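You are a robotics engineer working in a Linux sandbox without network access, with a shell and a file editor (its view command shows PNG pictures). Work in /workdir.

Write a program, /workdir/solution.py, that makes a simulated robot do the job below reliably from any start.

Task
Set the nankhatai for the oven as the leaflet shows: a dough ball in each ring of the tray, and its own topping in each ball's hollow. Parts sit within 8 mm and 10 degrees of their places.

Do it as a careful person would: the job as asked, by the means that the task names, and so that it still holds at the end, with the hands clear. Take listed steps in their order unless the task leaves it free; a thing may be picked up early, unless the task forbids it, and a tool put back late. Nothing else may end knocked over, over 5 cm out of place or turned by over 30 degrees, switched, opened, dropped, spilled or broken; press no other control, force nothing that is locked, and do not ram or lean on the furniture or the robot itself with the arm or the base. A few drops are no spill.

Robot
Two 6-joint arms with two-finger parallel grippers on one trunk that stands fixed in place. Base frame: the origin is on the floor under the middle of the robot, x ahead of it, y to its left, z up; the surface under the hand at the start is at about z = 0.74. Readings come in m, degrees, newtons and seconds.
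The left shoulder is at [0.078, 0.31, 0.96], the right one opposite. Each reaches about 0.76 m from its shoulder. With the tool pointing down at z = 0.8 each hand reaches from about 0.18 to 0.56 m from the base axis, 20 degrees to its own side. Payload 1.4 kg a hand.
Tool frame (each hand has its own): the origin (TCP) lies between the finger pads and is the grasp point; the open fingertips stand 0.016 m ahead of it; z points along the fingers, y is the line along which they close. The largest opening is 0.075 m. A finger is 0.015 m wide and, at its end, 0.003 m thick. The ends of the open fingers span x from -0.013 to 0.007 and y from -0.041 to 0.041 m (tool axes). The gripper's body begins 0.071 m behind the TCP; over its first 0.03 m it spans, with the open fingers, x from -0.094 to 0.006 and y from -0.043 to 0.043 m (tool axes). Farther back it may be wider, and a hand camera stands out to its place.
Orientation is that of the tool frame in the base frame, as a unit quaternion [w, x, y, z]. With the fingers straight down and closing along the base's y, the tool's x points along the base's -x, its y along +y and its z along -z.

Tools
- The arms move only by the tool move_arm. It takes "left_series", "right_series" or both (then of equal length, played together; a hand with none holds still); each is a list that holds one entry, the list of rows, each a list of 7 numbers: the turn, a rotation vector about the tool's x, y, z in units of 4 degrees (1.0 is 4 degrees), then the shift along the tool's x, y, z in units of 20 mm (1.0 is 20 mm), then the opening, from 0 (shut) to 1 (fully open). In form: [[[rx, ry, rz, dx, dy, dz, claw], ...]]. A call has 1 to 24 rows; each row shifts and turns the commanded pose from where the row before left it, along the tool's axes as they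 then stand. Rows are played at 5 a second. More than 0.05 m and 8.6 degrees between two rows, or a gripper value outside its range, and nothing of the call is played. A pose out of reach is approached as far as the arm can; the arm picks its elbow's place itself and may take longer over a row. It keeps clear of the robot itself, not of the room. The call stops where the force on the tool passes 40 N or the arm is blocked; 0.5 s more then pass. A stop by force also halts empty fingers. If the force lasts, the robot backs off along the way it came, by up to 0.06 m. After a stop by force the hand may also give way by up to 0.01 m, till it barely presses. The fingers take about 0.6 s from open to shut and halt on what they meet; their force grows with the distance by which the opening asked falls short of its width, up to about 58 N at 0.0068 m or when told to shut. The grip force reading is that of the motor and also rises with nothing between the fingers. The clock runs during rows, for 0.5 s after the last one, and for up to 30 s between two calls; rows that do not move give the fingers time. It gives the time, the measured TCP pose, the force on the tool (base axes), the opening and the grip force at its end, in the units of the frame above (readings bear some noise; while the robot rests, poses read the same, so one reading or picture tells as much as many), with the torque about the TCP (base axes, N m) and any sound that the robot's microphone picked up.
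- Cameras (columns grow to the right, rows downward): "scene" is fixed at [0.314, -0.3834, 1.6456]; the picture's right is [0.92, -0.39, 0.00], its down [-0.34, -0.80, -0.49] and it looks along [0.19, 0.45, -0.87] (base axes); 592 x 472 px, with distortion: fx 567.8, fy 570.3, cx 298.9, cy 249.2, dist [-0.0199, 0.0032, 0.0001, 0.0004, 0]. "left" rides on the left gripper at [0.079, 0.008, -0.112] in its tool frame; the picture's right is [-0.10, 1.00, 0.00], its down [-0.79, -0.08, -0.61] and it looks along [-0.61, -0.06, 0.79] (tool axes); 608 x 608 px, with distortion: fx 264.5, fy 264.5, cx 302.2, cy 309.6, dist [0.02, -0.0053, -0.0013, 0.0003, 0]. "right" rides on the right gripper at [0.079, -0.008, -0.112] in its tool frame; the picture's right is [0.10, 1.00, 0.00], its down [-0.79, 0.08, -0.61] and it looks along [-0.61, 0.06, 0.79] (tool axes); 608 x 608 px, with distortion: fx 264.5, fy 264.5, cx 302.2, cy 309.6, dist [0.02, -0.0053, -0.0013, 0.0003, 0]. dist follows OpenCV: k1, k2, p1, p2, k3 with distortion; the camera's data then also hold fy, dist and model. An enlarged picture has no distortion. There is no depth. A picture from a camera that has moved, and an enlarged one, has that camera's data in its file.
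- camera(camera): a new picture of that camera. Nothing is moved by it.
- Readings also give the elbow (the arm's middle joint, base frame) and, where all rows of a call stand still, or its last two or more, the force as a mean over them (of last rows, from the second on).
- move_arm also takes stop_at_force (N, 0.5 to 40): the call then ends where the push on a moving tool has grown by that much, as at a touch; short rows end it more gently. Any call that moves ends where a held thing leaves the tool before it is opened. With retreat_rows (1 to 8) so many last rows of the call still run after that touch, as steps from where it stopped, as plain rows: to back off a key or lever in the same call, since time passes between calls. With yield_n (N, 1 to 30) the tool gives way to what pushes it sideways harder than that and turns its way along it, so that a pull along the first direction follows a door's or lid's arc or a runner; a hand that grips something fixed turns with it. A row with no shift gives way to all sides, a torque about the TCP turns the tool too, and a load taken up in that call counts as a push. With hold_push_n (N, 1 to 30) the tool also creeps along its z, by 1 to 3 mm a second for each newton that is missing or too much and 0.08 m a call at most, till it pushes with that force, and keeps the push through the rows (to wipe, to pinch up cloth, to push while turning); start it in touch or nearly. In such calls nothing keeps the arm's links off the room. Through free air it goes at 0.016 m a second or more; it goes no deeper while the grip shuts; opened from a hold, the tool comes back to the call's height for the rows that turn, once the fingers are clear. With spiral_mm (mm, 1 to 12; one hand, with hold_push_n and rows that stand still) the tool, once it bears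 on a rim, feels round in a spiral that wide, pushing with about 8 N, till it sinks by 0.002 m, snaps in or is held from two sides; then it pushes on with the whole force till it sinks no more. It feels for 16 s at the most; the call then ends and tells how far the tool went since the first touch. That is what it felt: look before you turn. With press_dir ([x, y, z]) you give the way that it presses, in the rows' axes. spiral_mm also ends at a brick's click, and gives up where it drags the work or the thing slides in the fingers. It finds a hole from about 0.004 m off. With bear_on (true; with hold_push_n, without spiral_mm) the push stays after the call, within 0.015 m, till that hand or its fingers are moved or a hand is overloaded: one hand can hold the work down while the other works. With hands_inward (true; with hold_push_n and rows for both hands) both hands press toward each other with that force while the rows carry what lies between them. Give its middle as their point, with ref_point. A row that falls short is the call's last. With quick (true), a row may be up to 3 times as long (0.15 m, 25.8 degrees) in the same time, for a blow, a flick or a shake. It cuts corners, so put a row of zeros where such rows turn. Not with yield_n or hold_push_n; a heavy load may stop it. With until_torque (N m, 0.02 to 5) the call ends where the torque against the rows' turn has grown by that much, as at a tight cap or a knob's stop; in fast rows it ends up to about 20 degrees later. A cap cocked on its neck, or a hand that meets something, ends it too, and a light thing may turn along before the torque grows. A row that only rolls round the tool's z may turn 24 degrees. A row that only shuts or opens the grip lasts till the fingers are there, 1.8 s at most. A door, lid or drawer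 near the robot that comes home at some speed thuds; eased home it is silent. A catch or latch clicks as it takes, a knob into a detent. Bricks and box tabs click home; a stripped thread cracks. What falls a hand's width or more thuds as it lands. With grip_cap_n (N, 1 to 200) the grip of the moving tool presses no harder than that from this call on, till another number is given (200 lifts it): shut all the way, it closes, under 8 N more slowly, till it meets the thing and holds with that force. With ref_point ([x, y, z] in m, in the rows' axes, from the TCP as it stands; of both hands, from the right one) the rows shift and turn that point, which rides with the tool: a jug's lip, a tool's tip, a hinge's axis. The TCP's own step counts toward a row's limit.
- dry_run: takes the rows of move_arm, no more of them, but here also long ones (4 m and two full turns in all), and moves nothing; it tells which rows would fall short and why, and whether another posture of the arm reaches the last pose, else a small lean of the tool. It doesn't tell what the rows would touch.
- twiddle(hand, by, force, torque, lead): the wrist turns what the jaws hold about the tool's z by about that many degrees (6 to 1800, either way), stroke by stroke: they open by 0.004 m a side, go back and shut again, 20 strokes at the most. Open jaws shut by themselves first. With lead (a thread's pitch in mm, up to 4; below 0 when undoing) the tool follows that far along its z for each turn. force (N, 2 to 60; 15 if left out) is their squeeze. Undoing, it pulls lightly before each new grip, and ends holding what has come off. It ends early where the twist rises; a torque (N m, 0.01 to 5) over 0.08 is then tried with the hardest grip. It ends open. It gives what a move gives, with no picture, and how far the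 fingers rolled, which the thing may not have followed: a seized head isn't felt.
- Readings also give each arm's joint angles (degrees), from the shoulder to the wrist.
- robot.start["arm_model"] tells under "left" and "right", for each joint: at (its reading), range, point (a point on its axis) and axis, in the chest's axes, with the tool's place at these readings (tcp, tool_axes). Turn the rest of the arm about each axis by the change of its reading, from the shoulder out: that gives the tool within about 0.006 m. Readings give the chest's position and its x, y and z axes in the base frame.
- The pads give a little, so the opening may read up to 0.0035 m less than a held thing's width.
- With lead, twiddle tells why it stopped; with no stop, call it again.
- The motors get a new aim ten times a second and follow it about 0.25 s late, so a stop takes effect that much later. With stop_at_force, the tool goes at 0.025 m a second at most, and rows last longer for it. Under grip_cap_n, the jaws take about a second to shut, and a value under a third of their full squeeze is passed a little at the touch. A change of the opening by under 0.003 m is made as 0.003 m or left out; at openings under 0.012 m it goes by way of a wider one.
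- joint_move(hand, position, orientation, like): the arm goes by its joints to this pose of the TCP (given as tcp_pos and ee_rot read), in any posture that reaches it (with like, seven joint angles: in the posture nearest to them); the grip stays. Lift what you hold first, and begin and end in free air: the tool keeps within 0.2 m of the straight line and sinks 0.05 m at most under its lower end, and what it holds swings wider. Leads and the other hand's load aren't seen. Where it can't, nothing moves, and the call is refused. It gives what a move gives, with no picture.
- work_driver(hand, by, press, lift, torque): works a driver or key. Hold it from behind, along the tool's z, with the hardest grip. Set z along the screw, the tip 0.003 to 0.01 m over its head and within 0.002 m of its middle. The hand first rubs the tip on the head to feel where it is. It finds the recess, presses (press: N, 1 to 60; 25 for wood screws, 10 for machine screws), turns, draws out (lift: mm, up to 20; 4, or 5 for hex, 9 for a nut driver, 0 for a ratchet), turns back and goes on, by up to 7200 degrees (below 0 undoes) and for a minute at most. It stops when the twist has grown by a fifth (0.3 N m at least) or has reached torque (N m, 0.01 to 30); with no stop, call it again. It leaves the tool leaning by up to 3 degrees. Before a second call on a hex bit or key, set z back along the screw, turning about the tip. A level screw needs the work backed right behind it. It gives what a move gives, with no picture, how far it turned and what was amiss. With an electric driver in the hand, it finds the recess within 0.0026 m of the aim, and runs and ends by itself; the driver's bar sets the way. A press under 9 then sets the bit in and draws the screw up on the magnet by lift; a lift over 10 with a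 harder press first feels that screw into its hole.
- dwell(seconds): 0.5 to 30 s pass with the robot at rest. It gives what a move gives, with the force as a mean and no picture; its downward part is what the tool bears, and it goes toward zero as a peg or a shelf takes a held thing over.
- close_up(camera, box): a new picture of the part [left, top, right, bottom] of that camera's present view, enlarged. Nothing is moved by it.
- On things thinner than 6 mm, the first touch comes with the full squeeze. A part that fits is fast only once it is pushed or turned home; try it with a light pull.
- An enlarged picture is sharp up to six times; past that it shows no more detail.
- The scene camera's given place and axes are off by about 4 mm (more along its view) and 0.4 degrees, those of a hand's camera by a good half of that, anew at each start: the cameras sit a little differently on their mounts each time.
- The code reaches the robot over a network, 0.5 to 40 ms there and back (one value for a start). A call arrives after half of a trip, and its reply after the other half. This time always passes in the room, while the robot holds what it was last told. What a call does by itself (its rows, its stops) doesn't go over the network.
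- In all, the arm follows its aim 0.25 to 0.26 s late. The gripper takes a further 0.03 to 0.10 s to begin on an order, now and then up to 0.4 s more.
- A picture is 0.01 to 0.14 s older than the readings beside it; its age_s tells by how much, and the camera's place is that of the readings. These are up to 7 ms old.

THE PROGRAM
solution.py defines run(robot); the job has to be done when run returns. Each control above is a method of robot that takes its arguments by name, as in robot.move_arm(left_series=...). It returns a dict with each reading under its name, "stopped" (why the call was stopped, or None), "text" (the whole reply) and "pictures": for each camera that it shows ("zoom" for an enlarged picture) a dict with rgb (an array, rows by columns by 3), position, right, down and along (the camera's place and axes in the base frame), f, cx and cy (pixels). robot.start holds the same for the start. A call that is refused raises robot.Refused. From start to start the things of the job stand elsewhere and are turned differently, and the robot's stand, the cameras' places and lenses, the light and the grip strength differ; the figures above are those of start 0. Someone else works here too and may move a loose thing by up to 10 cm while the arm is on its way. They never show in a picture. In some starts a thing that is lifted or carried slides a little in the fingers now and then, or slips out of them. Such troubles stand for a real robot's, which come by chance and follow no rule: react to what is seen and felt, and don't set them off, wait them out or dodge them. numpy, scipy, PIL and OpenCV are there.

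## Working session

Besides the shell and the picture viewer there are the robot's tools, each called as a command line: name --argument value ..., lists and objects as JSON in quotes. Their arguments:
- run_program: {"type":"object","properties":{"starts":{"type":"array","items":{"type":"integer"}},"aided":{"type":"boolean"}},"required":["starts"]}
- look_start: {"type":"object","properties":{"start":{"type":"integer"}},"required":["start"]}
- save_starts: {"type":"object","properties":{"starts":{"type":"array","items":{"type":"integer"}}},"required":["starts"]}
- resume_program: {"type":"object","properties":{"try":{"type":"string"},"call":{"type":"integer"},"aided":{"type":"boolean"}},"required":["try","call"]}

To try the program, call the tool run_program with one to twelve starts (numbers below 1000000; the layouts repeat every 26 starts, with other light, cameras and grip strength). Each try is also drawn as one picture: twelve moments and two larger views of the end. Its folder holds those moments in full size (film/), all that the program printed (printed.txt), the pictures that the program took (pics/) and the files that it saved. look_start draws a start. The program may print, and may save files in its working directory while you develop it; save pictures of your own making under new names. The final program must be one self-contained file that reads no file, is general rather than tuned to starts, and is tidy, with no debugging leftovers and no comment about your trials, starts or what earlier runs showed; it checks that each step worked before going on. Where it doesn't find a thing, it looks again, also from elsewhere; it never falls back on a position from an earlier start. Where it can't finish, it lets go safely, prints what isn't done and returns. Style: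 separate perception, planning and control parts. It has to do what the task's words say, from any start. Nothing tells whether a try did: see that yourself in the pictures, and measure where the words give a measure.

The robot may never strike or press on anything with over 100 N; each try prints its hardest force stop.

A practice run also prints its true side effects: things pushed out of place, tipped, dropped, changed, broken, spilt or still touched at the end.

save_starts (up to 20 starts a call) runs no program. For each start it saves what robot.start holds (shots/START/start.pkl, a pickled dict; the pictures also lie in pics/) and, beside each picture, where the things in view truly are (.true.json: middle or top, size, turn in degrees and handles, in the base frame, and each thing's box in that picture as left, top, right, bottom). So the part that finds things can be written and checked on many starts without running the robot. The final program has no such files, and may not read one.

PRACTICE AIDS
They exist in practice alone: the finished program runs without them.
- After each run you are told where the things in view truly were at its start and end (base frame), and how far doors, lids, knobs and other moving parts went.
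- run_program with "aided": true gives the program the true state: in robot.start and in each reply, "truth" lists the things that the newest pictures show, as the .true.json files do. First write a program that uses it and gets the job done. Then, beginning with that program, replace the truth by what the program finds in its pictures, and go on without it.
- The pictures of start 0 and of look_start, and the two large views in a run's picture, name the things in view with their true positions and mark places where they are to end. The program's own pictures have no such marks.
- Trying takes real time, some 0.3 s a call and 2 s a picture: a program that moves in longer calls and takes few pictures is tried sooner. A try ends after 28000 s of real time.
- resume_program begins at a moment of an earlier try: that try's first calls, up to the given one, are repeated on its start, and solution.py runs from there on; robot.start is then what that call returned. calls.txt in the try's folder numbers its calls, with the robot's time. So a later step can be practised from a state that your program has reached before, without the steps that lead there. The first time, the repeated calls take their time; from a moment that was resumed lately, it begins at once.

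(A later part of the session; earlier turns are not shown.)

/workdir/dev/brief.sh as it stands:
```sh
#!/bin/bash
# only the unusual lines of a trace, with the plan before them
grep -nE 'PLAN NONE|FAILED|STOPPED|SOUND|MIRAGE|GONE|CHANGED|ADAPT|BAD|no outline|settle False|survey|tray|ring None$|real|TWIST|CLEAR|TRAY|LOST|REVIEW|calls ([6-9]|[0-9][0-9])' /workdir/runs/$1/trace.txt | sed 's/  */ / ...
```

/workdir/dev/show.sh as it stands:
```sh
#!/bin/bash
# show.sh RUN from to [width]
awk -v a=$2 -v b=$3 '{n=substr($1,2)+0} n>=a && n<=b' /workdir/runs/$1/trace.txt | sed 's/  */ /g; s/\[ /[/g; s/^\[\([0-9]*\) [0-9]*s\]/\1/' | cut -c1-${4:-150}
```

```bash
cd /workdir; cat runs/023_start7/printed.txt | head -20; grep -n "" runs/023_start7/trace.txt | tail -3; dev/brief.sh 023_start7 | head -60; cat dev/common.py
```

```text
the right arm was stopped: it fell short of its aim
the right arm was stopped: it fell short of its aim
the right arm was stopped: it fell short of its aim
all parts are in place
422:[1030 1999s]   remeasure cocoa [-0.1 -0.3  0.4] ok | err [-85.2  -2.6   0.9] true t0 dyaw 0
423:[1031 1999s]   remeasure pistachio [ 1.0  0.5  0.5] ok | err [-0.7 -0.6  1.5] true t0 dyaw 0
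424:[1032 2006s] real 2578s cpu 426s
1:[3 5s] tray [ 548.5 78.0 744.0] t0 yaw-178
4:[51 112s] tray [ 548.5 78.0 744.0] t0 yaw-178
5:[72 149s] survey False [[192.0, 193.0], [229.0, 229.0]] rose(549,443)0.93 rose(592,356)0.93 rose(428,310)0.92 coco(504,331)0.92 card(651,285)0.92 coco(517,264)0.92 coco
15:[91 204s] hold LOST [ 0.0 0.0 0.0] [ 0.0 0.0 0.0] BAD,BAD w38.3/1.0N t0 | err [-0.1 -1.1 0.1] true t0 dyaw 0
16:[93 206s] hold LOST [ 0.0 0.0 0.0] [ 0.0 0.0 0.0] BAD,BAD w38.3/0.9N t0 | err [-0.2 -1.3 0.1] true t1 dyaw 0
18:[95 208s] TRANSFER FAILED
19:[97 214s] no outline cardamom [ 477.8 432.4 756.5]
21:[98 214s] inspect cardamom [ 477.8 432.4 756.5] GONE | err [-106.7 144.4 0.5] true t0 dyaw 0
32:[113 243s] ADAPT 2 -> (None, '[300.0 -0.0 748.6] t0 yaw177')
81:[228 471s] hold LOST [ 0.0 0.0 0.0] [ 0.0 0.0 0.0] BAD,BAD w38.3/0.6N t0 | err [-0.8 -0.7 0.5] true t1 dyaw 0
82:[230 473s] hold LOST [ 0.0 0.0 0.0] [ 0.0 0.0 0.0] BAD,BAD w38.3/0.5N t1 | err [-0.8 -0.8 0.4] true t1 dyaw 0
84:[232 475s] TRANSFER FAILED
85:[234 481s] no outline rose [ 549.2 442.5 756.5]
87:[235 481s] inspect rose [ 549.2 442.5 756.5] GONE | err [-45.3 86.5 0.5] true t0 dyaw 0
97:[249 506s] ADAPT 4 -> (None, '[ 300.0 540.0 748.7] t1 yaw119')
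120:[300 604s] hold [-0.2 -0.3 -1.0] [-1.4 0.7 -0.0] BAD,ok w38.3/1.3N t2 | err [ -12.3 -118.8 -0.6] true t0 dyaw 0
164:[422 838s] settle True calls 6 miss [ 1.3 0.7 0.7] rot [-0.4 -0.3 -0.1] elbow 57 F [-4.3, -1.3, 0.3]
182:[472 930s] inspect almond [ 634.8 12.1 762.5] t0 yaw-168 31 | err [-0.7 -0.9 0.5] true t0 dyaw 1 PLACE off [-1.0 -1.3 -0.0] turn 9.7 ring None
184:[472 930s] TWIST -10 ('left', 'y-20 p43 r1', 'y-30 p43 r1', 'risk 0.46')
189:[480 950s] hold LOST [ 0.0 0.0 0.0] [ 0.0 0.0 0.0] BAD,BAD w38.3/0.3N t0 | err [-0.4 0.4 -0.9] true t1 dyaw 0
202:[524 1037s] settle False calls 8 miss [-1.1 -0.9 3.0] rot [-0.6 0.3 0.1] elbow 97 F [-2.3, -2.1, 4.7]
207:[536 1059s] no outline cherry [ 300.9 -178.8 749.9]
209:[537 1059s] inspect cherry [ 300.9 -178.8 749.9] GONE | err [-5.6 15.2 2.9] true t161 dyaw 0
238:[617 1229s] no outline cherry [ 401.1 278.0 791.5]
239:[617 1229s] hold LOST [ 0.0 0.0 0.0] [ 0.0 0.0 0.0] w16.8/0.1N t105 | err [-63.4 203.0 27.5] true t0 dyaw 0
240:[619 1231s] no outline cherry [ 401.2 277.8 799.7]
241:[619 1231s] hold LOST [ 0.0 0.0 0.0] [ 0.0 0.0 0.0] w16.8/0.1N t105 | err [-63.4 202.8 35.7] true t0 dyaw 0
243:[621 1233s] TRANSFER FAILED
251:[643 1279s] no outline cherry [ 362.6 -197.9 810.2]
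252:[643 1279s] hold LOST [ 0.0 0.0 0.0] [ 0.0 0.0 0.0] w16.5/0.1N t100 | err [57.1 -6.9 63.2] true t157 dyaw 0
253:[645 1282s] no outline cherry [ 360.8 -198.5 817.9]
254:[645 1282s] hold LOST [ 0.0 0.0 0.0] [ 0.0 0.0 0.0] w16.5/0.1N t99 | err [55.3 -7.5 70.9] true t157 dyaw 0
256:[647 1284s] TRANSFER FAILED
263:[666 1319s] no outline cherry [ 303.6 -162.7 792.0]
264:[666 1319s] hold LOST [ 0.0 0.0 0.0] [ 0.0 0.0 0.0] w16.2/0.0N t97 | err [ 0.1 27.3 45.0] true t157 dyaw 0
265:[668 1321s] no outline cherry [ 304.9 -161.5 802.3]
266:[668 1321s] hold LOST [ 0.0 0.0 0.0] [ 0.0 0.0 0.0] w16.2/0.0N t97 | err [ 1.4 28.5 55.3] true t157 dyaw 0
268:[670 1323s] TRANSFER FAILED
276:[685 1352s] no outline cherry [ 356.8 -130.1 817.9]
277:[685 1352s] hold LOST [ 0.0 0.0 0.0] [ 0.0 0.0 0.0] w16.5/0.0N t106 | err [ 53.3 59.9 70.9] true t157 dyaw 0
278:[687 1354s] no outline cherry [ 355.6 -131.4 826.4]
279:[687 1354s] hold LOST [ 0.0 0.0 0.0] [ 0.0 0.0 0.0] w16.5/0.0N t106 | err [ 52.1 58.6 79.4] true t157 dyaw 0
281:[689 1356s] TRANSFER FAILED
335:[838 1658s] no outline pistachio [298.9 -90.3 754.2]
337:[839 1658s] inspect pistachio [298.9 -90.3 754.2] GONE | err [-164.6 -234.3 -7.8] true t0 dyaw 12
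344:[852 1685s] hold [ 0.3 0.3 -2.0] [-0.3 -2.3 1.9] BAD,ok w10.6/3.5N t2 | err [ 49.9 -366.0 -11.3] true t0 dyaw -13
345:[856 1689s] hold [ 2.2 -0.1 -3.1] [ 0.5 -5.6 0.8] BAD,ok w10.6/3.3N t9 | err [ -50.2 -245.8 35.5] true t0 dyaw 2
366:[912 1800s] no outline pistachio [ 397.2 -112.6 844.0]
367:[912 1800s] hold LOST [ 0.0 0.0 0.0] [ 0.0 0.0 0.0] w18.5/0.2N t61 | err [ -66.3 -256.6 82.0] true t0 dyaw -86
368:[914 1803s] no outline pistachio [ 396.9 -111.9 851.7]
369:[914 1803s] hold LOST [ 0.0 0.0 0.0] [ 0.0 0.0 0.0] w18.5/0.1N t61 | err [ -66.6 -255.9 89.7] true t0 dyaw -86
371:[916 1806s] TRANSFER FAILED
404:[995 1958s] REVIEW
424:[1032 2006s] real 2578s cpu 426s
import sys,pickle,json,time,glob
sys.path.insert(0,'/workdir/dev')
exec(''.join(open(f).read() for f in sorted(glob.glob('/workdir/src/*.py'))))
from util import loadpic,save,scat
np.set_printoptions(precision=1,suppress=True,linewidth=220,floatmode='fixed',sign=' ')
```

```bash
cd /workdir; dev/show.sh 023_start7 85 260 190 | head -110; grep -n "fell\|short" runs/023_start7/*.txt | head
```

```text
86 observe: gone [] new ['almo(677,-19,748)0.70']
87 hold [0.0 -0.1 0.1] [-0.0 -0.0 -0.0] ok w38.3/0.7N t14 | err [0.2 0.1 -0.0] true t14 dyaw 0
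91 hold LOST [0.0 0.0 0.0] [0.0 0.0 0.0] BAD,BAD w38.3/1.0N t0 | err [-0.1 -1.1 0.1] true t0 dyaw 0
93 hold LOST [0.0 0.0 0.0] [0.0 0.0 0.0] BAD,BAD w38.3/0.9N t0 | err [-0.2 -1.3 0.1] true t1 dyaw 0
94 opening 48.4 -> 48.2 calls 1 0.9s grip 0.1
95 TRANSFER FAILED
97 no outline cardamom [477.8 432.4 756.5]
98 observe: gone ['card(478,432,757)0.91'] new []
98 inspect cardamom [477.8 432.4 756.5] GONE | err [-106.7 144.4 0.5] true t0 dyaw 0
101 observe: gone ['coco(504,331,757)0.92'] new []
103 inspect cardamom [583.2 288.2 756.5] t0 yaw1 69 | err [-1.3 0.2 0.5] true t0 dyaw 0 
103 PLAN cardamom left w41.4 gap9.0 y-119 p-18 r-0 r0.09 -> ring 2 [465.9 7.0 752.5] t0 yaw-163 y77 p-18 r-0 drop 0.8 risk 0.12 1.7s
106 remeasure cardamom [0.2 -0.5 -0.1] ok | err [-1.1 -0.3 0.4] true t0 dyaw 0
107 settle True calls 1 miss [-0.8 -0.6 0.8] rot [-0.8 0.2 0.1] elbow 68 F [-3.6, 0.9, 1.3]
108 slip stop
108 opening 38.3 -> 38.3 calls 1 1.5s grip 1.5
109 hold [0.2 0.4 -0.1] [-0.7 -1.6 -0.0] ok w38.3/1.5N t2 | err [-1.2 0.2 0.3] true t0 dyaw 0
112 observe: gone [] new ['card(465,7,753)0.92']
113 hold [-0.0 0.1 -0.1] [-0.0 -0.0 0.0] ok w38.3/0.8N t22 | err [-0.5 -0.6 -0.4] true t21 dyaw 0
113 ADAPT 2 -> (None, '[300.0 -0.0 748.6] t0 yaw177')
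117 hold [0.0 0.0 0.0] [0.0 -0.0 0.0] ok w38.3/1.2N t0 | err [-0.4 -1.5 -0.3] true t2 dyaw 0
118 settle True calls 1 miss [0.3 0.8 -0.5] rot [0.4 -0.4 -0.1] elbow 112 F [-2.1, 0.8, 1.0]
119 opening 48.4 -> 48.2 calls 1 0.9s grip 0.1
126 inspect cardamom [300.3 0.4 748.5] t0 yaw177 76 | err [-0.2 -1.6 0.5] true t0 dyaw 0 
126 PLAN cardamom left w41.4 gap9.0 y-131 p31 r0 r0.12 -> ring 1 [550.9 10.0 752.5] t0 yaw-88 y-36 p31 r0 drop 0.8 risk 0.20 1.7s
128 remeasure cardamom [0.2 -0.5 0.4] ok | err [-0.0 -2.1 0.9] true t0 dyaw 0
129 settle True calls 1 miss [-0.8 0.6 0.4] rot [-0.3 0.3 -0.1] elbow 106 F [-1.5, 1.7, -0.3]
130 slip stop
130 opening 38.3 -> 38.3 calls 1 1.0s grip 0.7
131 hold [0.1 0.1 -0.4] [-0.2 0.5 0.6] ok w38.3/0.7N t1 | err [-0.2 -1.7 0.6] true t0 dyaw 0
135 hold [0.0 0.0 -0.0] [-0.0 -0.0 -0.0] ok w38.3/0.8N t24 | err [-0.4 -0.9 -0.1] true t25 dyaw 0
138 hold [0.0 0.0 -0.0] [-0.0 -0.0 0.0] ok w38.3/1.1N t0 | err [-0.3 -1.0 -0.8] true t1 dyaw 0
141 settle True calls 3 miss [1.1 -0.2 0.2] rot [-0.1 -0.3 -0.0] elbow 67 F [-3.4, 1.5, 1.5]
142 opening 48.4 -> 48.2 calls 1 1.8s grip 0.1
148 inspect cardamom [551.9 10.2 752.5] t0 yaw-87 63 | err [-0.7 0.2 0.5] true t0 dyaw 0 PLACE off [1.0 0.2 0.0] turn 0.0 ring 1
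153 inspect cardamom [464.8 7.2 752.5] t0 yaw96 67 | err [-0.7 -0.8 0.5] true t0 dyaw 0 PLACE off [-1.1 0.2 0.0] turn 0.0 ring 2
159 inspect cardamom [650.3 284.8 756.5] t0 yaw-0 79 | err [-1.3 0.8 0.5] true t0 dyaw 0 
159 PLAN cardamom left w41.4 gap9.0 y-38 p44 r0 r0.18 -> ring 0 [635.9 12.9 752.5] t0 yaw17 y-20 p44 r0 drop 0.8 risk 0.35 1.0s
161 remeasure cardamom [0.5 -0.1 -0.3] ok | err [-0.8 0.7 0.2] true t0 dyaw 0
162 settle True calls 1 miss [-0.4 0.6 -0.6] rot [-0.1 0.1 -0.1] elbow 69 F [-4.3, -0.4, 0.1]
163 slip stop
163 opening 38.3 -> 38.3 calls 1 1.5s grip 0.4
164 hold [0.2 -0.1 0.4] [0.3 0.7 0.5] ok w38.3/0.4N t1 | err [-0.7 0.4 0.7] true t0 dyaw 0
167 observe: gone [] new ['almo(733,118,776)0.63']
168 hold [-0.1 0.1 -0.2] [-0.3 -0.1 -0.1] ok w38.3/1.4N t17 | err [0.4 -0.1 -0.4] true t16 dyaw 0
171 hold [0.0 0.0 -0.0] [-0.1 -0.3 0.0] ok w38.3/1.3N t0 | err [-0.2 -0.7 -0.3] true t0 dyaw 0
172 settle True calls 1 miss [0.1 -0.1 0.7] rot [0.6 -0.4 0.4] elbow 57 F [-4.5, 2.5, 0.7]
173 opening 48.4 -> 48.2 calls 1 1.3s grip 0.0
179 inspect cardamom [635.8 13.4 752.5] t0 yaw17 99 | err [-0.7 0.4 0.5] true t0 dyaw 0 PLACE off [-0.1 0.5 0.0] turn 0.0 ring 0
182 observe: gone [] new ['coco(526,382,757)0.89']
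184 inspect rose [424.3 307.7 755.6] t27 yaw-91 78 | err [-1.2 -0.3 0.6] true t27 dyaw 0 
184 PLAN rose left w41.4 gap9.0 y-1 p12 r-1 r0.05 -> ring 5 [463.5 75.0 752.5] t0 yaw-13 y77 p-15 r-0 drop 0.8 risk 0.07 2.0s
186 remeasure rose [-0.1 0.2 -0.1] ok | err [-1.4 -0.1 0.5] true t27 dyaw 0
188 settle True calls 2 miss [0.1 -0.2 0.1] rot [-0.1 -0.1 -0.0] elbow 112 F [-3.0, 0.1, 1.6]
189 opening 38.5 -> 38.3 calls 1 1.0s grip 0.7
190 hold [0.0 -0.0 -0.0] [1.5 0.0 0.3] ok w38.3/0.7N t27 | err [-1.4 -0.1 0.5] true t27 dyaw 0
194 hold [0.0 0.1 -0.1] [0.0 -0.0 0.0] ok w38.3/1.1N t19 | err [0.2 -0.4 0.4] true t18 dyaw 0
198 hold [-0.0 0.1 0.0] [-0.0 0.0 -0.0] ok w38.3/1.3N t0 | err [-1.3 -0.9 -0.2] true t2 dyaw 0
200 settle True calls 2 miss [0.1 0.0 0.8] rot [0.3 -0.2 0.2] elbow 86 F [-2.3, 1.4, 0.2]
201 opening 48.4 -> 48.2 calls 1 0.9s grip 0.1
207 inspect rose [464.3 75.7 752.5] t0 yaw-10 50 | err [-0.3 -0.3 0.5] true t0 dyaw 0 PLACE off [0.7 0.7 0.0] turn 0.0 ring 5
212 inspect rose [549.2 442.5 756.5] t0 yaw-126 80 | err [-2.3 -0.5 0.5] true t0 dyaw 0 
212 PLAN rose left w41.4 gap9.0 y-96 p-20 r0 r0.08 -> ring 4 [548.5 78.0 752.5] t0 yaw62 y92 p-20 r0 drop 0.8 risk 0.15 1.5s
215 remeasure rose [0.5 -0.3 0.1] ok | err [-1.8 -0.8 0.6] true t0 dyaw 0
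218 settle True calls 3 miss [0.5 -0.5 0.8] rot [-0.3 -0.2 -0.1] elbow 70 F [-4.8, 0.0, 1.2]
219 opening 38.5 -> 38.3 calls 1 0.9s grip 0.8
220 hold [0.0 0.1 -0.1] [-0.0 -0.8 0.0] ok w38.3/0.8N t1 | err [-1.7 0.2 0.5] true t0 dyaw 0
224 hold [0.0 0.0 -0.0] [-0.0 -0.0 0.0] ok w38.3/1.1N t16 | err [-0.4 -0.3 -0.1] true t16 dyaw 0
228 hold LOST [0.0 0.0 0.0] [0.0 0.0 0.0] BAD,BAD w38.3/0.6N t0 | err [-0.8 -0.7 0.5] true t1 dyaw 0
230 hold LOST [0.0 0.0 0.0] [0.0 0.0 0.0] BAD,BAD w38.3/0.5N t1 | err [-0.8 -0.8 0.4] true t1 dyaw 0
231 opening 48.4 -> 48.2 calls 1 1.1s grip 0.0
232 TRANSFER FAILED
234 no outline rose [549.2 442.5 756.5]
235 observe: gone ['rose(549,442,757)0.93'] new []
235 inspect rose [549.2 442.5 756.5] GONE | err [-45.3 86.5 0.5] true t0 dyaw 0
240 inspect rose [592.3 356.3 756.5] t0 yaw2 78 | err [-2.3 0.3 0.5] true t0 dyaw 0 
240 PLAN rose left w41.4 gap9.0 y-6 p29 r0 r0.11 -> ring 4 [548.5 78.0 752.5] t0 yaw-13 y-20 p29 r0 drop 0.8 risk 0.17 1.4s
242 remeasure rose [0.0 0.3 0.1] ok | err [-2.2 0.6 0.6] true t0 dyaw 0
243 settle True calls 1 miss [0.4 0.0 -0.6] rot [-0.4 -0.1 -0.2] elbow 78 F [-4.1, 0.7, -0.1]
244 slip stop
244 opening 38.3 -> 38.3 calls 1 1.6s grip 1.2
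245 hold [0.1 -0.0 0.1] [0.2 -0.4 0.2] ok w38.3/1.2N t0 | err [-2.1 0.9 0.7] true t0 dyaw 0
248 observe: gone [] new ['rose(545,77,753)0.92']
249 hold [0.0 -0.0 -0.0] [-0.0 -0.0 -0.0] ok w38.3/0.2N t20 | err [-0.2 -0.7 0.1] true t20 dyaw 0
249 ADAPT 4 -> (None, '[300.0 540.0 748.7] t1 yaw119')
253 hold [0.0 0.0 -0.0] [-0.0 -0.0 0.0] ok w38.3/1.2N t1 | err [-1.9 -1.6 0.3] true t1 dyaw 0
254 settle True calls 1 miss [-0.9 1.4 -0.7] rot [0.3 0.5 0.1] elbow 124 F [-0.8, -1.5, 1.0]
255 opening 48.4 -> 48.2 calls 1 1.0s grip 0.0
runs/023_start7/printed.txt:1:the right arm was stopped: it fell short of its aim
runs/023_start7/printed.txt:2:the right arm was stopped: it fell short of its aim
runs/023_start7/printed.txt:3:the right arm was stopped: it fell short of its aim
```

```bash
cd /workdir; ls runs/023_start7 runs/023_start7/film; ls pics shots | head -60
```

```text
runs/023_start7:
calls.txt
film
film.png
log.pkl
pics
printed.txt
solution.py
trace.txt

runs/023_start7/film:
00_0s.png
01_48s.png
02_111s.png
03_168s.png
04_286s.png
05_453s.png
06_702s.png
07_919s.png
08_1136s.png
09_1333s.png
10_1643s.png
11_2005s.png
pics:

shots:
0
1
10
11
12
13
14
15
16
17
18
19
2
20
21
22
23
24
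25
3
4
5
6
7
8
9
```

look_start --start 7

```text
clock: 0.0
left_tcp_pos: [0.2852, 0.4271, 0.9535]
left_ee_rot: [-0.002, -0.002, 1.0, 0.006]
left_wrist_force: [1.1, -0.3, 0.6]
left_ft_torque: [0.01, -0.01, -0.01]
left_grip_width: 0.0749
left_grip_force: 0.0
left_joint angles: [-24.9, 5.8, 0.0, 104.6, 69.5, 90.7, -24.7]
left_elbow: [0.102, 0.3199, 1.2231]
right_tcp_pos: [0.3095, -0.243, 1.0261]
right_ee_rot: [-0.003, 0.0, 1.0, 0.003]
right_wrist_force: [-1.4, 0.3, -0.6]
right_ft_torque: [0.03, -0.03, 0.0]
right_grip_width: 0.0749
right_grip_force: 0.0
right_joint angles: [10.8, 6.8, 0.0, 86.8, 86.6, 89.6, 10.8]
right_elbow: [0.111, -0.2899, 1.2221]
chest position: [-0.0001, 0.0002, 0.96]
chest axes: [[1.0, 0.0, 0.0], [0.0, 1.0, 0.0], [0.0, 0.0, 1.0]]
pictures: runs/025_start7/pics/000_scene.png, runs/025_start7/pics/000_right.png, runs/025_start7/pics/000_left.png
```

View /workdir/runs/025_start7/pics/000_scene.png

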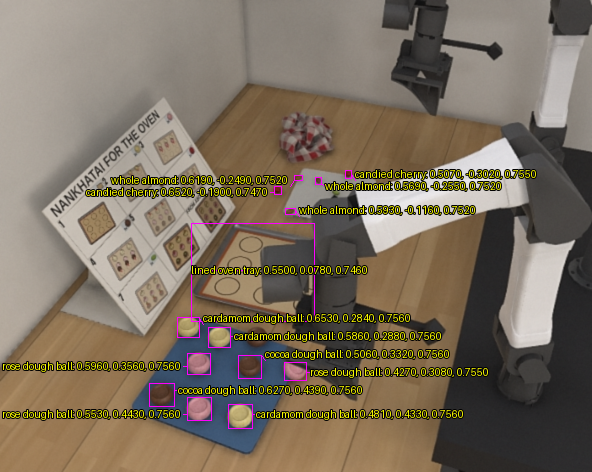

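View /workdir/runs/023_start7/film.png

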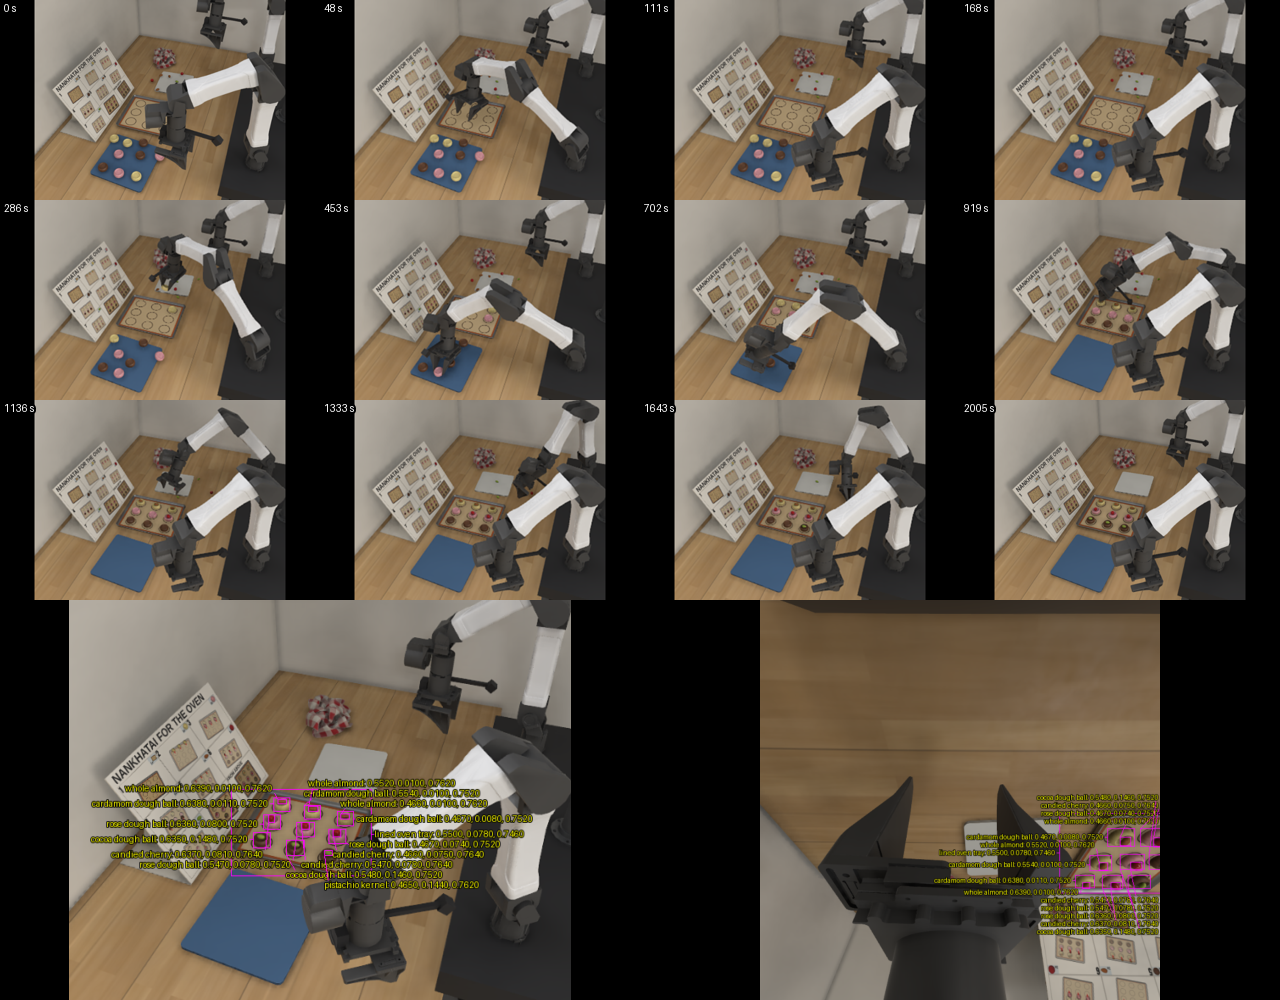

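```bash
cd /workdir; python - <<'E'
import json,glob
for s in range(26):
    for f in sorted(glob.glob(f'shots/{s}/pics/*scene*.true.json')):
        t=json.load(open(f))
        t=t if isinstance(t,list) else t.get('things',t)
        for x in t:
            if 'tray' in x['name']: print(s,{k:v for k,v in x.items() if k not in('box','name')})
E
```

```text
0 {'centre': [0.54, 0.125, 0.746], 'size': [0.29, 0.24, 0.013], 'yaw': -90.0, 'tilt': 0, 'foot_top_z': [0.74, 0.753]}
1 {'centre': [0.532, 0.087, 0.746], 'size': [0.29, 0.24, 0.013], 'yaw': -90.0, 'tilt': 0, 'foot_top_z': [0.74, 0.753]}
2 {'centre': [0.549, 0.034, 0.746], 'size': [0.29, 0.24, 0.013], 'yaw': -84.0, 'tilt': 0, 'foot_top_z': [0.74, 0.753]}
3 {'centre': [0.547, 0.12, 0.746], 'size': [0.29, 0.24, 0.013], 'yaw': -89.0, 'tilt': 0, 'foot_top_z': [0.74, 0.753]}
4 {'centre': [0.527, 0.248, 0.746], 'size': [0.29, 0.24, 0.013], 'yaw': -89.0, 'tilt': 0, 'foot_top_z': [0.74, 0.753]}
5 {'centre': [0.54, 0.125, 0.746], 'size': [0.29, 0.24, 0.013], 'yaw': -90.0, 'tilt': 0, 'foot_top_z': [0.74, 0.753]}
6 {'centre': [0.54, 0.125, 0.746], 'size': [0.29, 0.24, 0.013], 'yaw': -90.0, 'tilt': 0, 'foot_top_z': [0.74, 0.753]}
7 {'centre': [0.55, 0.078, 0.746], 'size': [0.29, 0.24, 0.013], 'yaw': -178.0, 'tilt': 0, 'foot_top_z': [0.74, 0.753]}
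8 {'centre': [0.54, 0.125, 0.746], 'size': [0.29, 0.24, 0.013], 'yaw': -90.0, 'tilt': 0, 'foot_top_z': [0.74, 0.753]}
9 {'centre': [0.527, 0.126, 0.746], 'size': [0.29, 0.24, 0.013], 'yaw': -91.0, 'tilt': 0, 'foot_top_z': [0.74, 0.753]}
10 {'centre': [0.531, 0.072, 0.746], 'size': [0.29, 0.24, 0.013], 'yaw': -90.0, 'tilt': 0, 'foot_top_z': [0.74, 0.753]}
11 {'centre': [0.516, 0.183, 0.746], 'size': [0.29, 0.24, 0.013], 'yaw': -91.0, 'tilt': 0, 'foot_top_z': [0.74, 0.753]}
12 {'centre': [0.554, 0.231, 0.746], 'size': [0.29, 0.24, 0.013], 'yaw': -89.0, 'tilt': 0, 'foot_top_z': [0.74, 0.753]}
13 {'centre': [0.52, 0.221, 0.746], 'size': [0.29, 0.24, 0.013], 'yaw': -90.0, 'tilt': 0, 'foot_top_z': [0.74, 0.753]}
14 {'centre': [0.54, 0.125, 0.746], 'size': [0.29, 0.24, 0.013], 'yaw': -90.0, 'tilt': 0, 'foot_top_z': [0.74, 0.753]}
15 {'centre': [0.533, 0.13, 0.746], 'size': [0.29, 0.24, 0.013], 'yaw': -87.0, 'tilt': 0, 'foot_top_z': [0.74, 0.753]}
16 {'centre': [0.507, 0.25, 0.746], 'size': [0.29, 0.24, 0.013], 'yaw': -96.0, 'tilt': 0, 'foot_top_z': [0.74, 0.753]}
17 {'centre': [0.54, 0.125, 0.746], 'size': [0.29, 0.24, 0.013], 'yaw': -90.0, 'tilt': 0, 'foot_top_z': [0.74, 0.753]}
18 {'centre': [0.548, 0.07, 0.746], 'size': [0.29, 0.24, 0.013], 'yaw': -87.0, 'tilt': 0, 'foot_top_z': [0.74, 0.753]}
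19 {'centre': [0.54, 0.075, 0.746], 'size': [0.29, 0.24, 0.013], 'yaw': -90.0, 'tilt': 0, 'foot_top_z': [0.74, 0.753]}
20 {'centre': [0.513, 0.173, 0.746], 'size': [0.29, 0.24, 0.013], 'yaw': -89.0, 'tilt': 0, 'foot_top_z': [0.74, 0.753]}
21 {'centre': [0.538, 0.056, 0.746], 'size': [0.29, 0.24, 0.013], 'yaw': -176.0, 'tilt': 0, 'foot_top_z': [0.74, 0.753]}
22 {'centre': [0.544, 0.225, 0.746], 'size': [0.29, 0.24, 0.013], 'yaw': -89.0, 'tilt': 0, 'foot_top_z': [0.74, 0.753]}
23 {'centre': [0.553, 0.228, 0.746], 'size': [0.29, 0.24, 0.013], 'yaw': -92.0, 'tilt': 0, 'foot_top_z': [0.74, 0.753]}
24 {'centre': [0.514, 0.167, 0.746], 'size': [0.29, 0.24, 0.013], 'yaw': -92.0, 'tilt': 0, 'foot_top_z': [0.74, 0.753]}
25 {'centre': [0.541, 0.177, 0.746], 'size': [0.29, 0.24, 0.013], 'yaw': -89.0, 'tilt': 0, 'foot_top_z': [0.74, 0.753]}
```

```bash
cd /workdir; cat dev/t_grip.py | head -40; cat dev/exp_grip.py | head -70; for s in 0 2; do dev/show.sh 024_start$s 70 2000 140 | grep -E "EXP|exp|opening" | head -50; done
```

```text
import re,sys,glob,collections
rows=[]
for r in sorted(sum([glob.glob('/workdir/runs/%s*/trace.txt'%a) for a in sys.argv[1:]],[])):
    L=open(r).read().split('\n');kind=None
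    for i,l in enumerate(L):
        m=re.search(r'PLAN (\w+) (\w+) w([\d.]+) gap([\d.]+)',l)
        if m: kind,side,w,gap=m[1],m[2],float(m[3]),float(m[4])
        if 'TWIST' in l and 'None' not in l: kind,w,gap='twist',41.4,0
        m=re.search(r'opening ([\d.]+) -> ([\d.]+) calls (\d+) ([\d.]+)s grip (\S+)',l)
        if m and float(m[1])<w:
            rows.append(('ball' if w>40 else kind,float(m[1]),r.split('/')[3][4:],w+2*gap,float(m[2]),float(m[4]),float(m[5]),'slip' in L[i-1]))
g=collections.defaultdict(list)
for k,a,run,o,got,t,f,s in rows: g[k,a].append('%s%.1f/%.1fs/%.0f%s'%('',got,t,f,'!' if s else ''))
for k in sorted(g): print(k,len(g[k]),' '.join(sorted(g[k])))

PLANS = {}
def run(robot):
    global TAP
    TAP = Tap(robot)
    job = Job(TAP); sc = job.scout; sc.prepare(); w = sc.world
    key = int(round(sum(robot.start['left_tcp_pos']) * 1e4))
    todo = KEYS[min(KEYS, key=lambda k: abs(k - key))]
    for kind, lengthwise, squeezes in todo:
        for part in sorted([p for p in w.parts if p.kind == kind], key=lambda p: -p.score):
            sc.inspect(part)
            if part not in w.parts or tilt(part.pose) > 0.2: continue
            best = None
            for arm in sc.arms.values():
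                g = within_reach(arm.model, propose_grasps(part.shape, part.pose, w.terrain(part), sc.rng), part.pose)
                if lengthwise is not None: g = g[(g.widths > 0.016) == lengthwise]
                if len(g) and (best is None or g.risks.min() < best[1].risks): best = arm, g[g.risks.argmin()]
            if best is None: continue
            arm, grasp = sc.arm(best[0].side), best[1]; terrain = w.terrain()
            arm.travel(hover_over(part.pose @ grasp.holds, terrain, hand_points(grasp.openings)), terrain, grasp.openings)
            seen = sc.remeasure(arm, part)
            if seen is None or not arm.settle(seen @ grasp.holds, MM, 0.8 * MM, 1.2 * MM): arm.rise(terrain); continue
            P('EXP', kind, grasp.widths * 1000)
            def go(asked, rows=1):
                c = TAP.clock; arm.claw = float(asked / OPEN); stop = arm._send([arm.aim] * rows)
                return '%.2f/%.1fN/%.1fs%s' % (arm.opening * 1000, arm.grip_force, TAP.clock - c, '!' if stop else '')
            for rep in range(2):
                for sq in squeezes:
                    for delta in (0.0, 0.2, 0.4, -0.2):
                        r0 = arm.opening; q = r0 + MM * round((grasp.widths - sq * MM - r0) / MM)
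                        a = go(q + delta * MM); b = go(q + delta * MM, 3)
                        c = go(arm.opening + MM * round((grasp.widths + 7 * MM - arm.opening) / MM))
                        P('G %s r0 %.2f q %.2f d %.1f' % (kind, r0 * 1000, q * 1000, delta), a, b, 'open', c)
            arm.rise(terrain); break
    print('ok')
KEYS = {16719: [('cocoa', None, (2, 3, 4)), ('cherry', None, (0.6,))],
        17077: [('pistachio', False, (1, 2, 3)), ('cherry', None, (0.6,))],
        16763: [('almond', False, (1, 2)), ('almond', True, (1, 2))],
        17363: [('pistachio', True, (1, 2, 3)), ('rose', None, (3, 5))]}
80 EXP pistachio 20.2
164 EXP rose 41.400000000000006
85 EXP almond 13.849999999999998
155 EXP almond 23.400000000000002
```

```bash
cd /workdir; for s in 0 2 6 18; do grep -E "EXP|\] G " runs/024_start$s/trace.txt | sed 's/^\[[^]]*\] //' | grep -E "EXP|d 0.2|d 0.4" | cut -c1-100; done
```

```text
EXP pistachio 20.2
G pistachio r0 27.30 q 19.30 d 0.2 19.70/1.6N/0.9s 19.70/1.2N/1.2s open 27.80/0.1N/0.7s
G pistachio r0 27.80 q 18.80 d 0.4 18.40/8.0N/1.1s 18.40/8.4N/1.2s open 27.30/0.2N/0.7s
G pistachio r0 27.00 q 18.00 d 0.2 18.90/4.4N/0.8s 18.90/5.0N/1.1s open 26.70/0.1N/1.0s
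G pistachio r0 26.70 q 18.70 d 0.4 19.20/3.6N/1.1s! 19.20/2.3N/1.1s open 27.30/0.2N/1.0s
G pistachio r0 27.50 q 17.50 d 0.2 18.60/6.8N/0.9s 18.60/6.1N/1.1s open 27.50/0.2N/0.8s
G pistachio r0 27.50 q 17.50 d 0.4 18.60/6.4N/0.9s 18.60/6.1N/1.2s open 27.50/0.0N/0.7s
G pistachio r0 27.50 q 19.50 d 0.2 19.70/1.3N/1.0s 19.70/1.7N/1.1s open 27.80/0.1N/1.0s
G pistachio r0 27.80 q 18.80 d 0.4 19.20/2.4N/0.7s 19.20/2.9N/1.1s open 27.30/0.1N/1.0s
G pistachio r0 26.70 q 18.70 d 0.2 18.90/0.1N/1.0s 18.90/0.0N/1.1s open 26.70/0.0N/0.9s
G pistachio r0 26.70 q 18.70 d 0.4 18.90/0.1N/1.0s 18.90/0.1N/1.1s open 26.70/0.1N/1.0s
G pistachio r0 27.00 q 17.00 d 0.2 17.00/0.0N/1.1s 17.00/0.8N/1.2s open 27.00/0.1N/0.9s
G pistachio r0 27.00 q 17.00 d 0.4 17.00/0.2N/0.9s 17.00/0.1N/1.2s open 27.00/0.0N/0.9s
EXP rose 41.400000000000006
G rose r0 48.30 q 38.30 d 0.2 38.30/1.0N/1.1s! 38.30/1.1N/1.1s open 48.30/0.1N/1.0s
G rose r0 48.30 q 38.30 d 0.4 38.60/0.8N/1.0s! 38.60/1.1N/1.1s open 48.60/0.0N/1.0s
G rose r0 48.60 q 36.60 d 0.2 37.00/0.9N/1.1s! 37.00/1.0N/1.2s open 47.80/0.2N/0.9s
G rose r0 47.80 q 36.80 d 0.4 37.00/0.4N/1.1s! 37.00/1.3N/1.1s open 48.10/0.1N/0.9s
G rose r0 48.30 q 38.30 d 0.2 38.10/0.1N/0.7s 38.10/0.0N/1.1s open 48.30/0.1N/1.0s
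G rose r0 48.30 q 38.30 d 0.4 38.10/0.1N/0.9s 38.10/0.2N/1.2s open 48.30/0.1N/0.7s
G rose r0 48.30 q 36.30 d 0.2 36.50/0.6N/1.0s 36.50/0.1N/1.2s open 48.30/0.1N/0.7s
G rose r0 48.30 q 36.30 d 0.4 36.50/0.4N/0.9s 36.50/0.8N/1.2s open 48.60/0.0N/0.7s
EXP almond 13.849999999999998
G almond r0 20.60 q 12.60 d 0.2 12.60/0.1N/0.9s 12.60/0.1N/1.1s open 20.60/0.2N/0.9s
G almond r0 20.60 q 12.60 d 0.4 12.60/0.1N/0.8s 12.60/0.2N/1.1s open 20.60/0.0N/0.9s
G almond r0 20.60 q 11.60 d 0.2 11.50/0.0N/1.1s 11.50/0.0N/1.1s open 20.60/0.0N/0.7s
G almond r0 20.60 q 11.60 d 0.4 12.60/0.1N/0.9s 12.60/0.0N/1.2s open 20.60/0.2N/0.9s
G almond r0 20.60 q 12.60 d 0.2 12.60/0.1N/1.0s 12.60/0.0N/1.1s open 20.60/0.1N/0.9s
G almond r0 20.60 q 12.60 d 0.4 12.60/0.0N/0.7s 12.60/0.0N/1.1s open 20.60/0.0N/0.9s
G almond r0 20.60 q 11.60 d 0.2 11.50/0.2N/0.9s 11.50/0.1N/1.1s open 20.60/0.1N/1.0s
G almond r0 20.60 q 11.60 d 0.4 12.60/0.0N/0.9s 12.60/0.0N/1.1s open 20.60/0.0N/0.7s
EXP almond 23.400000000000002
G almond r0 30.70 q 22.70 d 0.2 23.10/1.9N/0.9s 23.10/1.6N/1.1s open 30.00/0.2N/0.8s
G almond r0 30.00 q 22.00 d 0.4 22.70/4.0N/0.9s 22.70/3.9N/1.1s open 30.70/0.0N/0.9s
G almond r0 30.40 q 21.40 d 0.2 22.70/5.8N/0.9s 22.70/5.9N/1.2s open 30.70/0.0N/0.9s
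G almond r0 30.70 q 21.70 d 0.4 21.60/53.6N/1.1s! 21.60/53.9N/1.1s open 30.70/0.0N/0.9s
G almond r0 30.20 q 22.20 d 0.2 22.90/2.9N/0.9s 22.90/2.8N/1.1s open 30.90/0.0N/0.7s
G almond r0 30.90 q 22.90 d 0.4 23.10/2.1N/0.9s 23.10/2.1N/1.1s open 30.00/0.0N/1.0s
G almond r0 30.70 q 21.70 d 0.2 22.70/6.0N/0.9s 22.70/6.2N/1.1s open 30.70/0.1N/0.9s
G almond r0 30.70 q 21.70 d 0.4 21.60/53.8N/1.2s! 21.60/54.6N/1.1s open 30.70/0.0N/1.1s
EXP cocoa 41.400000000000006
G cocoa r0 48.00 q 39.00 d 0.2 39.40/0.8N/0.8s 39.40/0.2N/1.1s open 48.40/0.0N/1.0s
G cocoa r0 48.40 q 39.40 d 0.4 40.20/0.7N/5.5s 40.20/0.4N/1.1s open 48.40/0.0N/0.8s
G cocoa r0 48.40 q 38.40 d 0.2 38.60/0.5N/1.0s! 38.60/1.0N/1.2s open 48.80/0.3N/0.9s
G cocoa r0 48.80 q 38.80 d 0.4 40.20/0.1N/1.7s 39.40/0.5N/1.2s open 48.40/0.0N/0.9s
G cocoa r0 48.40 q 37.40 d 0.2 37.40/0.4N/1.0s 37.40/0.4N/1.1s open 48.40/0.0N/0.9s
G cocoa r0 48.40 q 37.40 d 0.4 37.40/1.2N/1.0s 37.40/0.7N/1.1s open 48.40/0.0N/1.1s
G cocoa r0 48.40 q 39.40 d 0.2 39.40/0.2N/1.0s 39.40/0.1N/1.1s open 48.40/0.0N/0.9s
G cocoa r0 48.40 q 39.40 d 0.4 39.40/0.2N/1.0s 39.40/0.1N/1.1s open 48.40/0.1N/0.9s
G cocoa r0 48.40 q 38.40 d 0.2 38.20/0.1N/0.7s 38.20/0.0N/1.1s open 48.40/0.0N/1.0s
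G cocoa r0 48.40 q 38.40 d 0.4 38.20/0.0N/0.9s 38.20/0.1N/1.2s open 48.40/0.1N/0.9s
G cocoa r0 48.40 q 37.40 d 0.2 37.40/0.3N/1.0s 37.40/0.6N/1.1s open 48.40/0.0N/0.9s
G cocoa r0 48.40 q 37.40 d 0.4 37.40/0.3N/1.0s 37.40/0.2N/1.1s open 48.80/0.1N/1.0s
EXP cherry 17.84600750472859
G cherry r0 25.40 q 17.40 d 0.2 17.50/1.5N/0.7s 17.50/0.8N/1.1s open 24.60/0.0N/1.0s
G cherry r0 24.60 q 17.60 d 0.4 17.50/0.4N/1.1s 17.50/0.6N/1.2s open 24.60/0.0N/0.7s
G cherry r0 25.40 q 17.40 d 0.2 17.50/1.3N/0.7s 17.50/1.5N/1.1s open 24.60/0.2N/0.8s
G cherry r0 24.60 q 17.60 d 0.4 18.30/0.1N/0.7s 18.30/0.0N/1.2s open 25.40/0.0N/0.7s
EXP pistachio 11.45
G pistachio r0 18.60 q 10.60 d 0.2 10.80/0.5N/0.9s 10.80/1.2N/1.1s open 18.90/0.0N/0.9s
G pistachio r0 18.90 q 10.90 d 0.4 11.00/1.0N/0.9s 11.00/0.6N/1.1s open 18.20/0.1N/1.0s
G pistachio r0 18.60 q 9.60 d 0.2 10.10/4.3N/0.9s 10.10/4.1N/1.1s open 18.20/0.0N/0.9s
G pistachio r0 18.20 q 9.20 d 0.4 9.20/17.4N/0.9s 9.90/4.7N/1.7s open 18.90/0.0N/0.9s
G pistachio r0 18.60 q 8.60 d 0.2 6.40/42.0N/0.9s! 9.40/0.1N/1.2s open 18.40/0.1N/0.9s
G pistachio r0 18.40 q 8.40 d 0.4 8.70/0.0N/0.9s 8.70/0.0N/1.1s open 18.90/0.0N/0.7s
G pistachio r0 18.60 q 10.60 d 0.2 10.60/0.0N/0.7s 10.60/0.1N/1.1s open 18.60/0.0N/0.9s
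G pistachio r0 18.60 q 10.60 d 0.4 10.60/0.1N/0.9s 10.60/0.1N/1.2s open 18.60/0.1N/0.9s
G pistachio r0 18.20 q 9.20 d 0.2 8.50/0.3N/1.0s 8.50/0.4N/1.1s open 18.40/0.0N/0.9s
G pistachio r0 18.40 q 9.40 d 0.4 9.00/0.2N/0.7s 9.00/0.0N/1.1s open 17.90/0.0N/0.9s
G pistachio r0 18.20 q 8.20 d 0.2 8.50/0.2N/0.9s 8.50/0.3N/1.1s open 18.40/0.1N/0.9s
G pistachio r0 18.40 q 8.40 d 0.4 9.00/0.1N/1.0s 9.00/0.1N/1.1s open 17.90/0.1N/0.9s
EXP cherry 17.84600750472859
G cherry r0 25.30 q 17.30 d 0.2 17.50/1.1N/0.9s 17.50/1.0N/1.1s open 24.60/0.0N/0.9s
G cherry r0 24.60 q 17.60 d 0.4 17.70/1.0N/1.0s 17.70/0.7N/1.1s open 24.60/0.0N/0.7s
G cherry r0 25.30 q 17.30 d 0.2 17.50/1.0N/0.7s 17.50/1.3N/1.1s open 24.40/0.1N/0.9s
G cherry r0 24.40 q 17.40 d 0.4 17.70/0.5N/0.9s 17.70/1.3N/1.2s open 24.60/0.1N/0.9s
```

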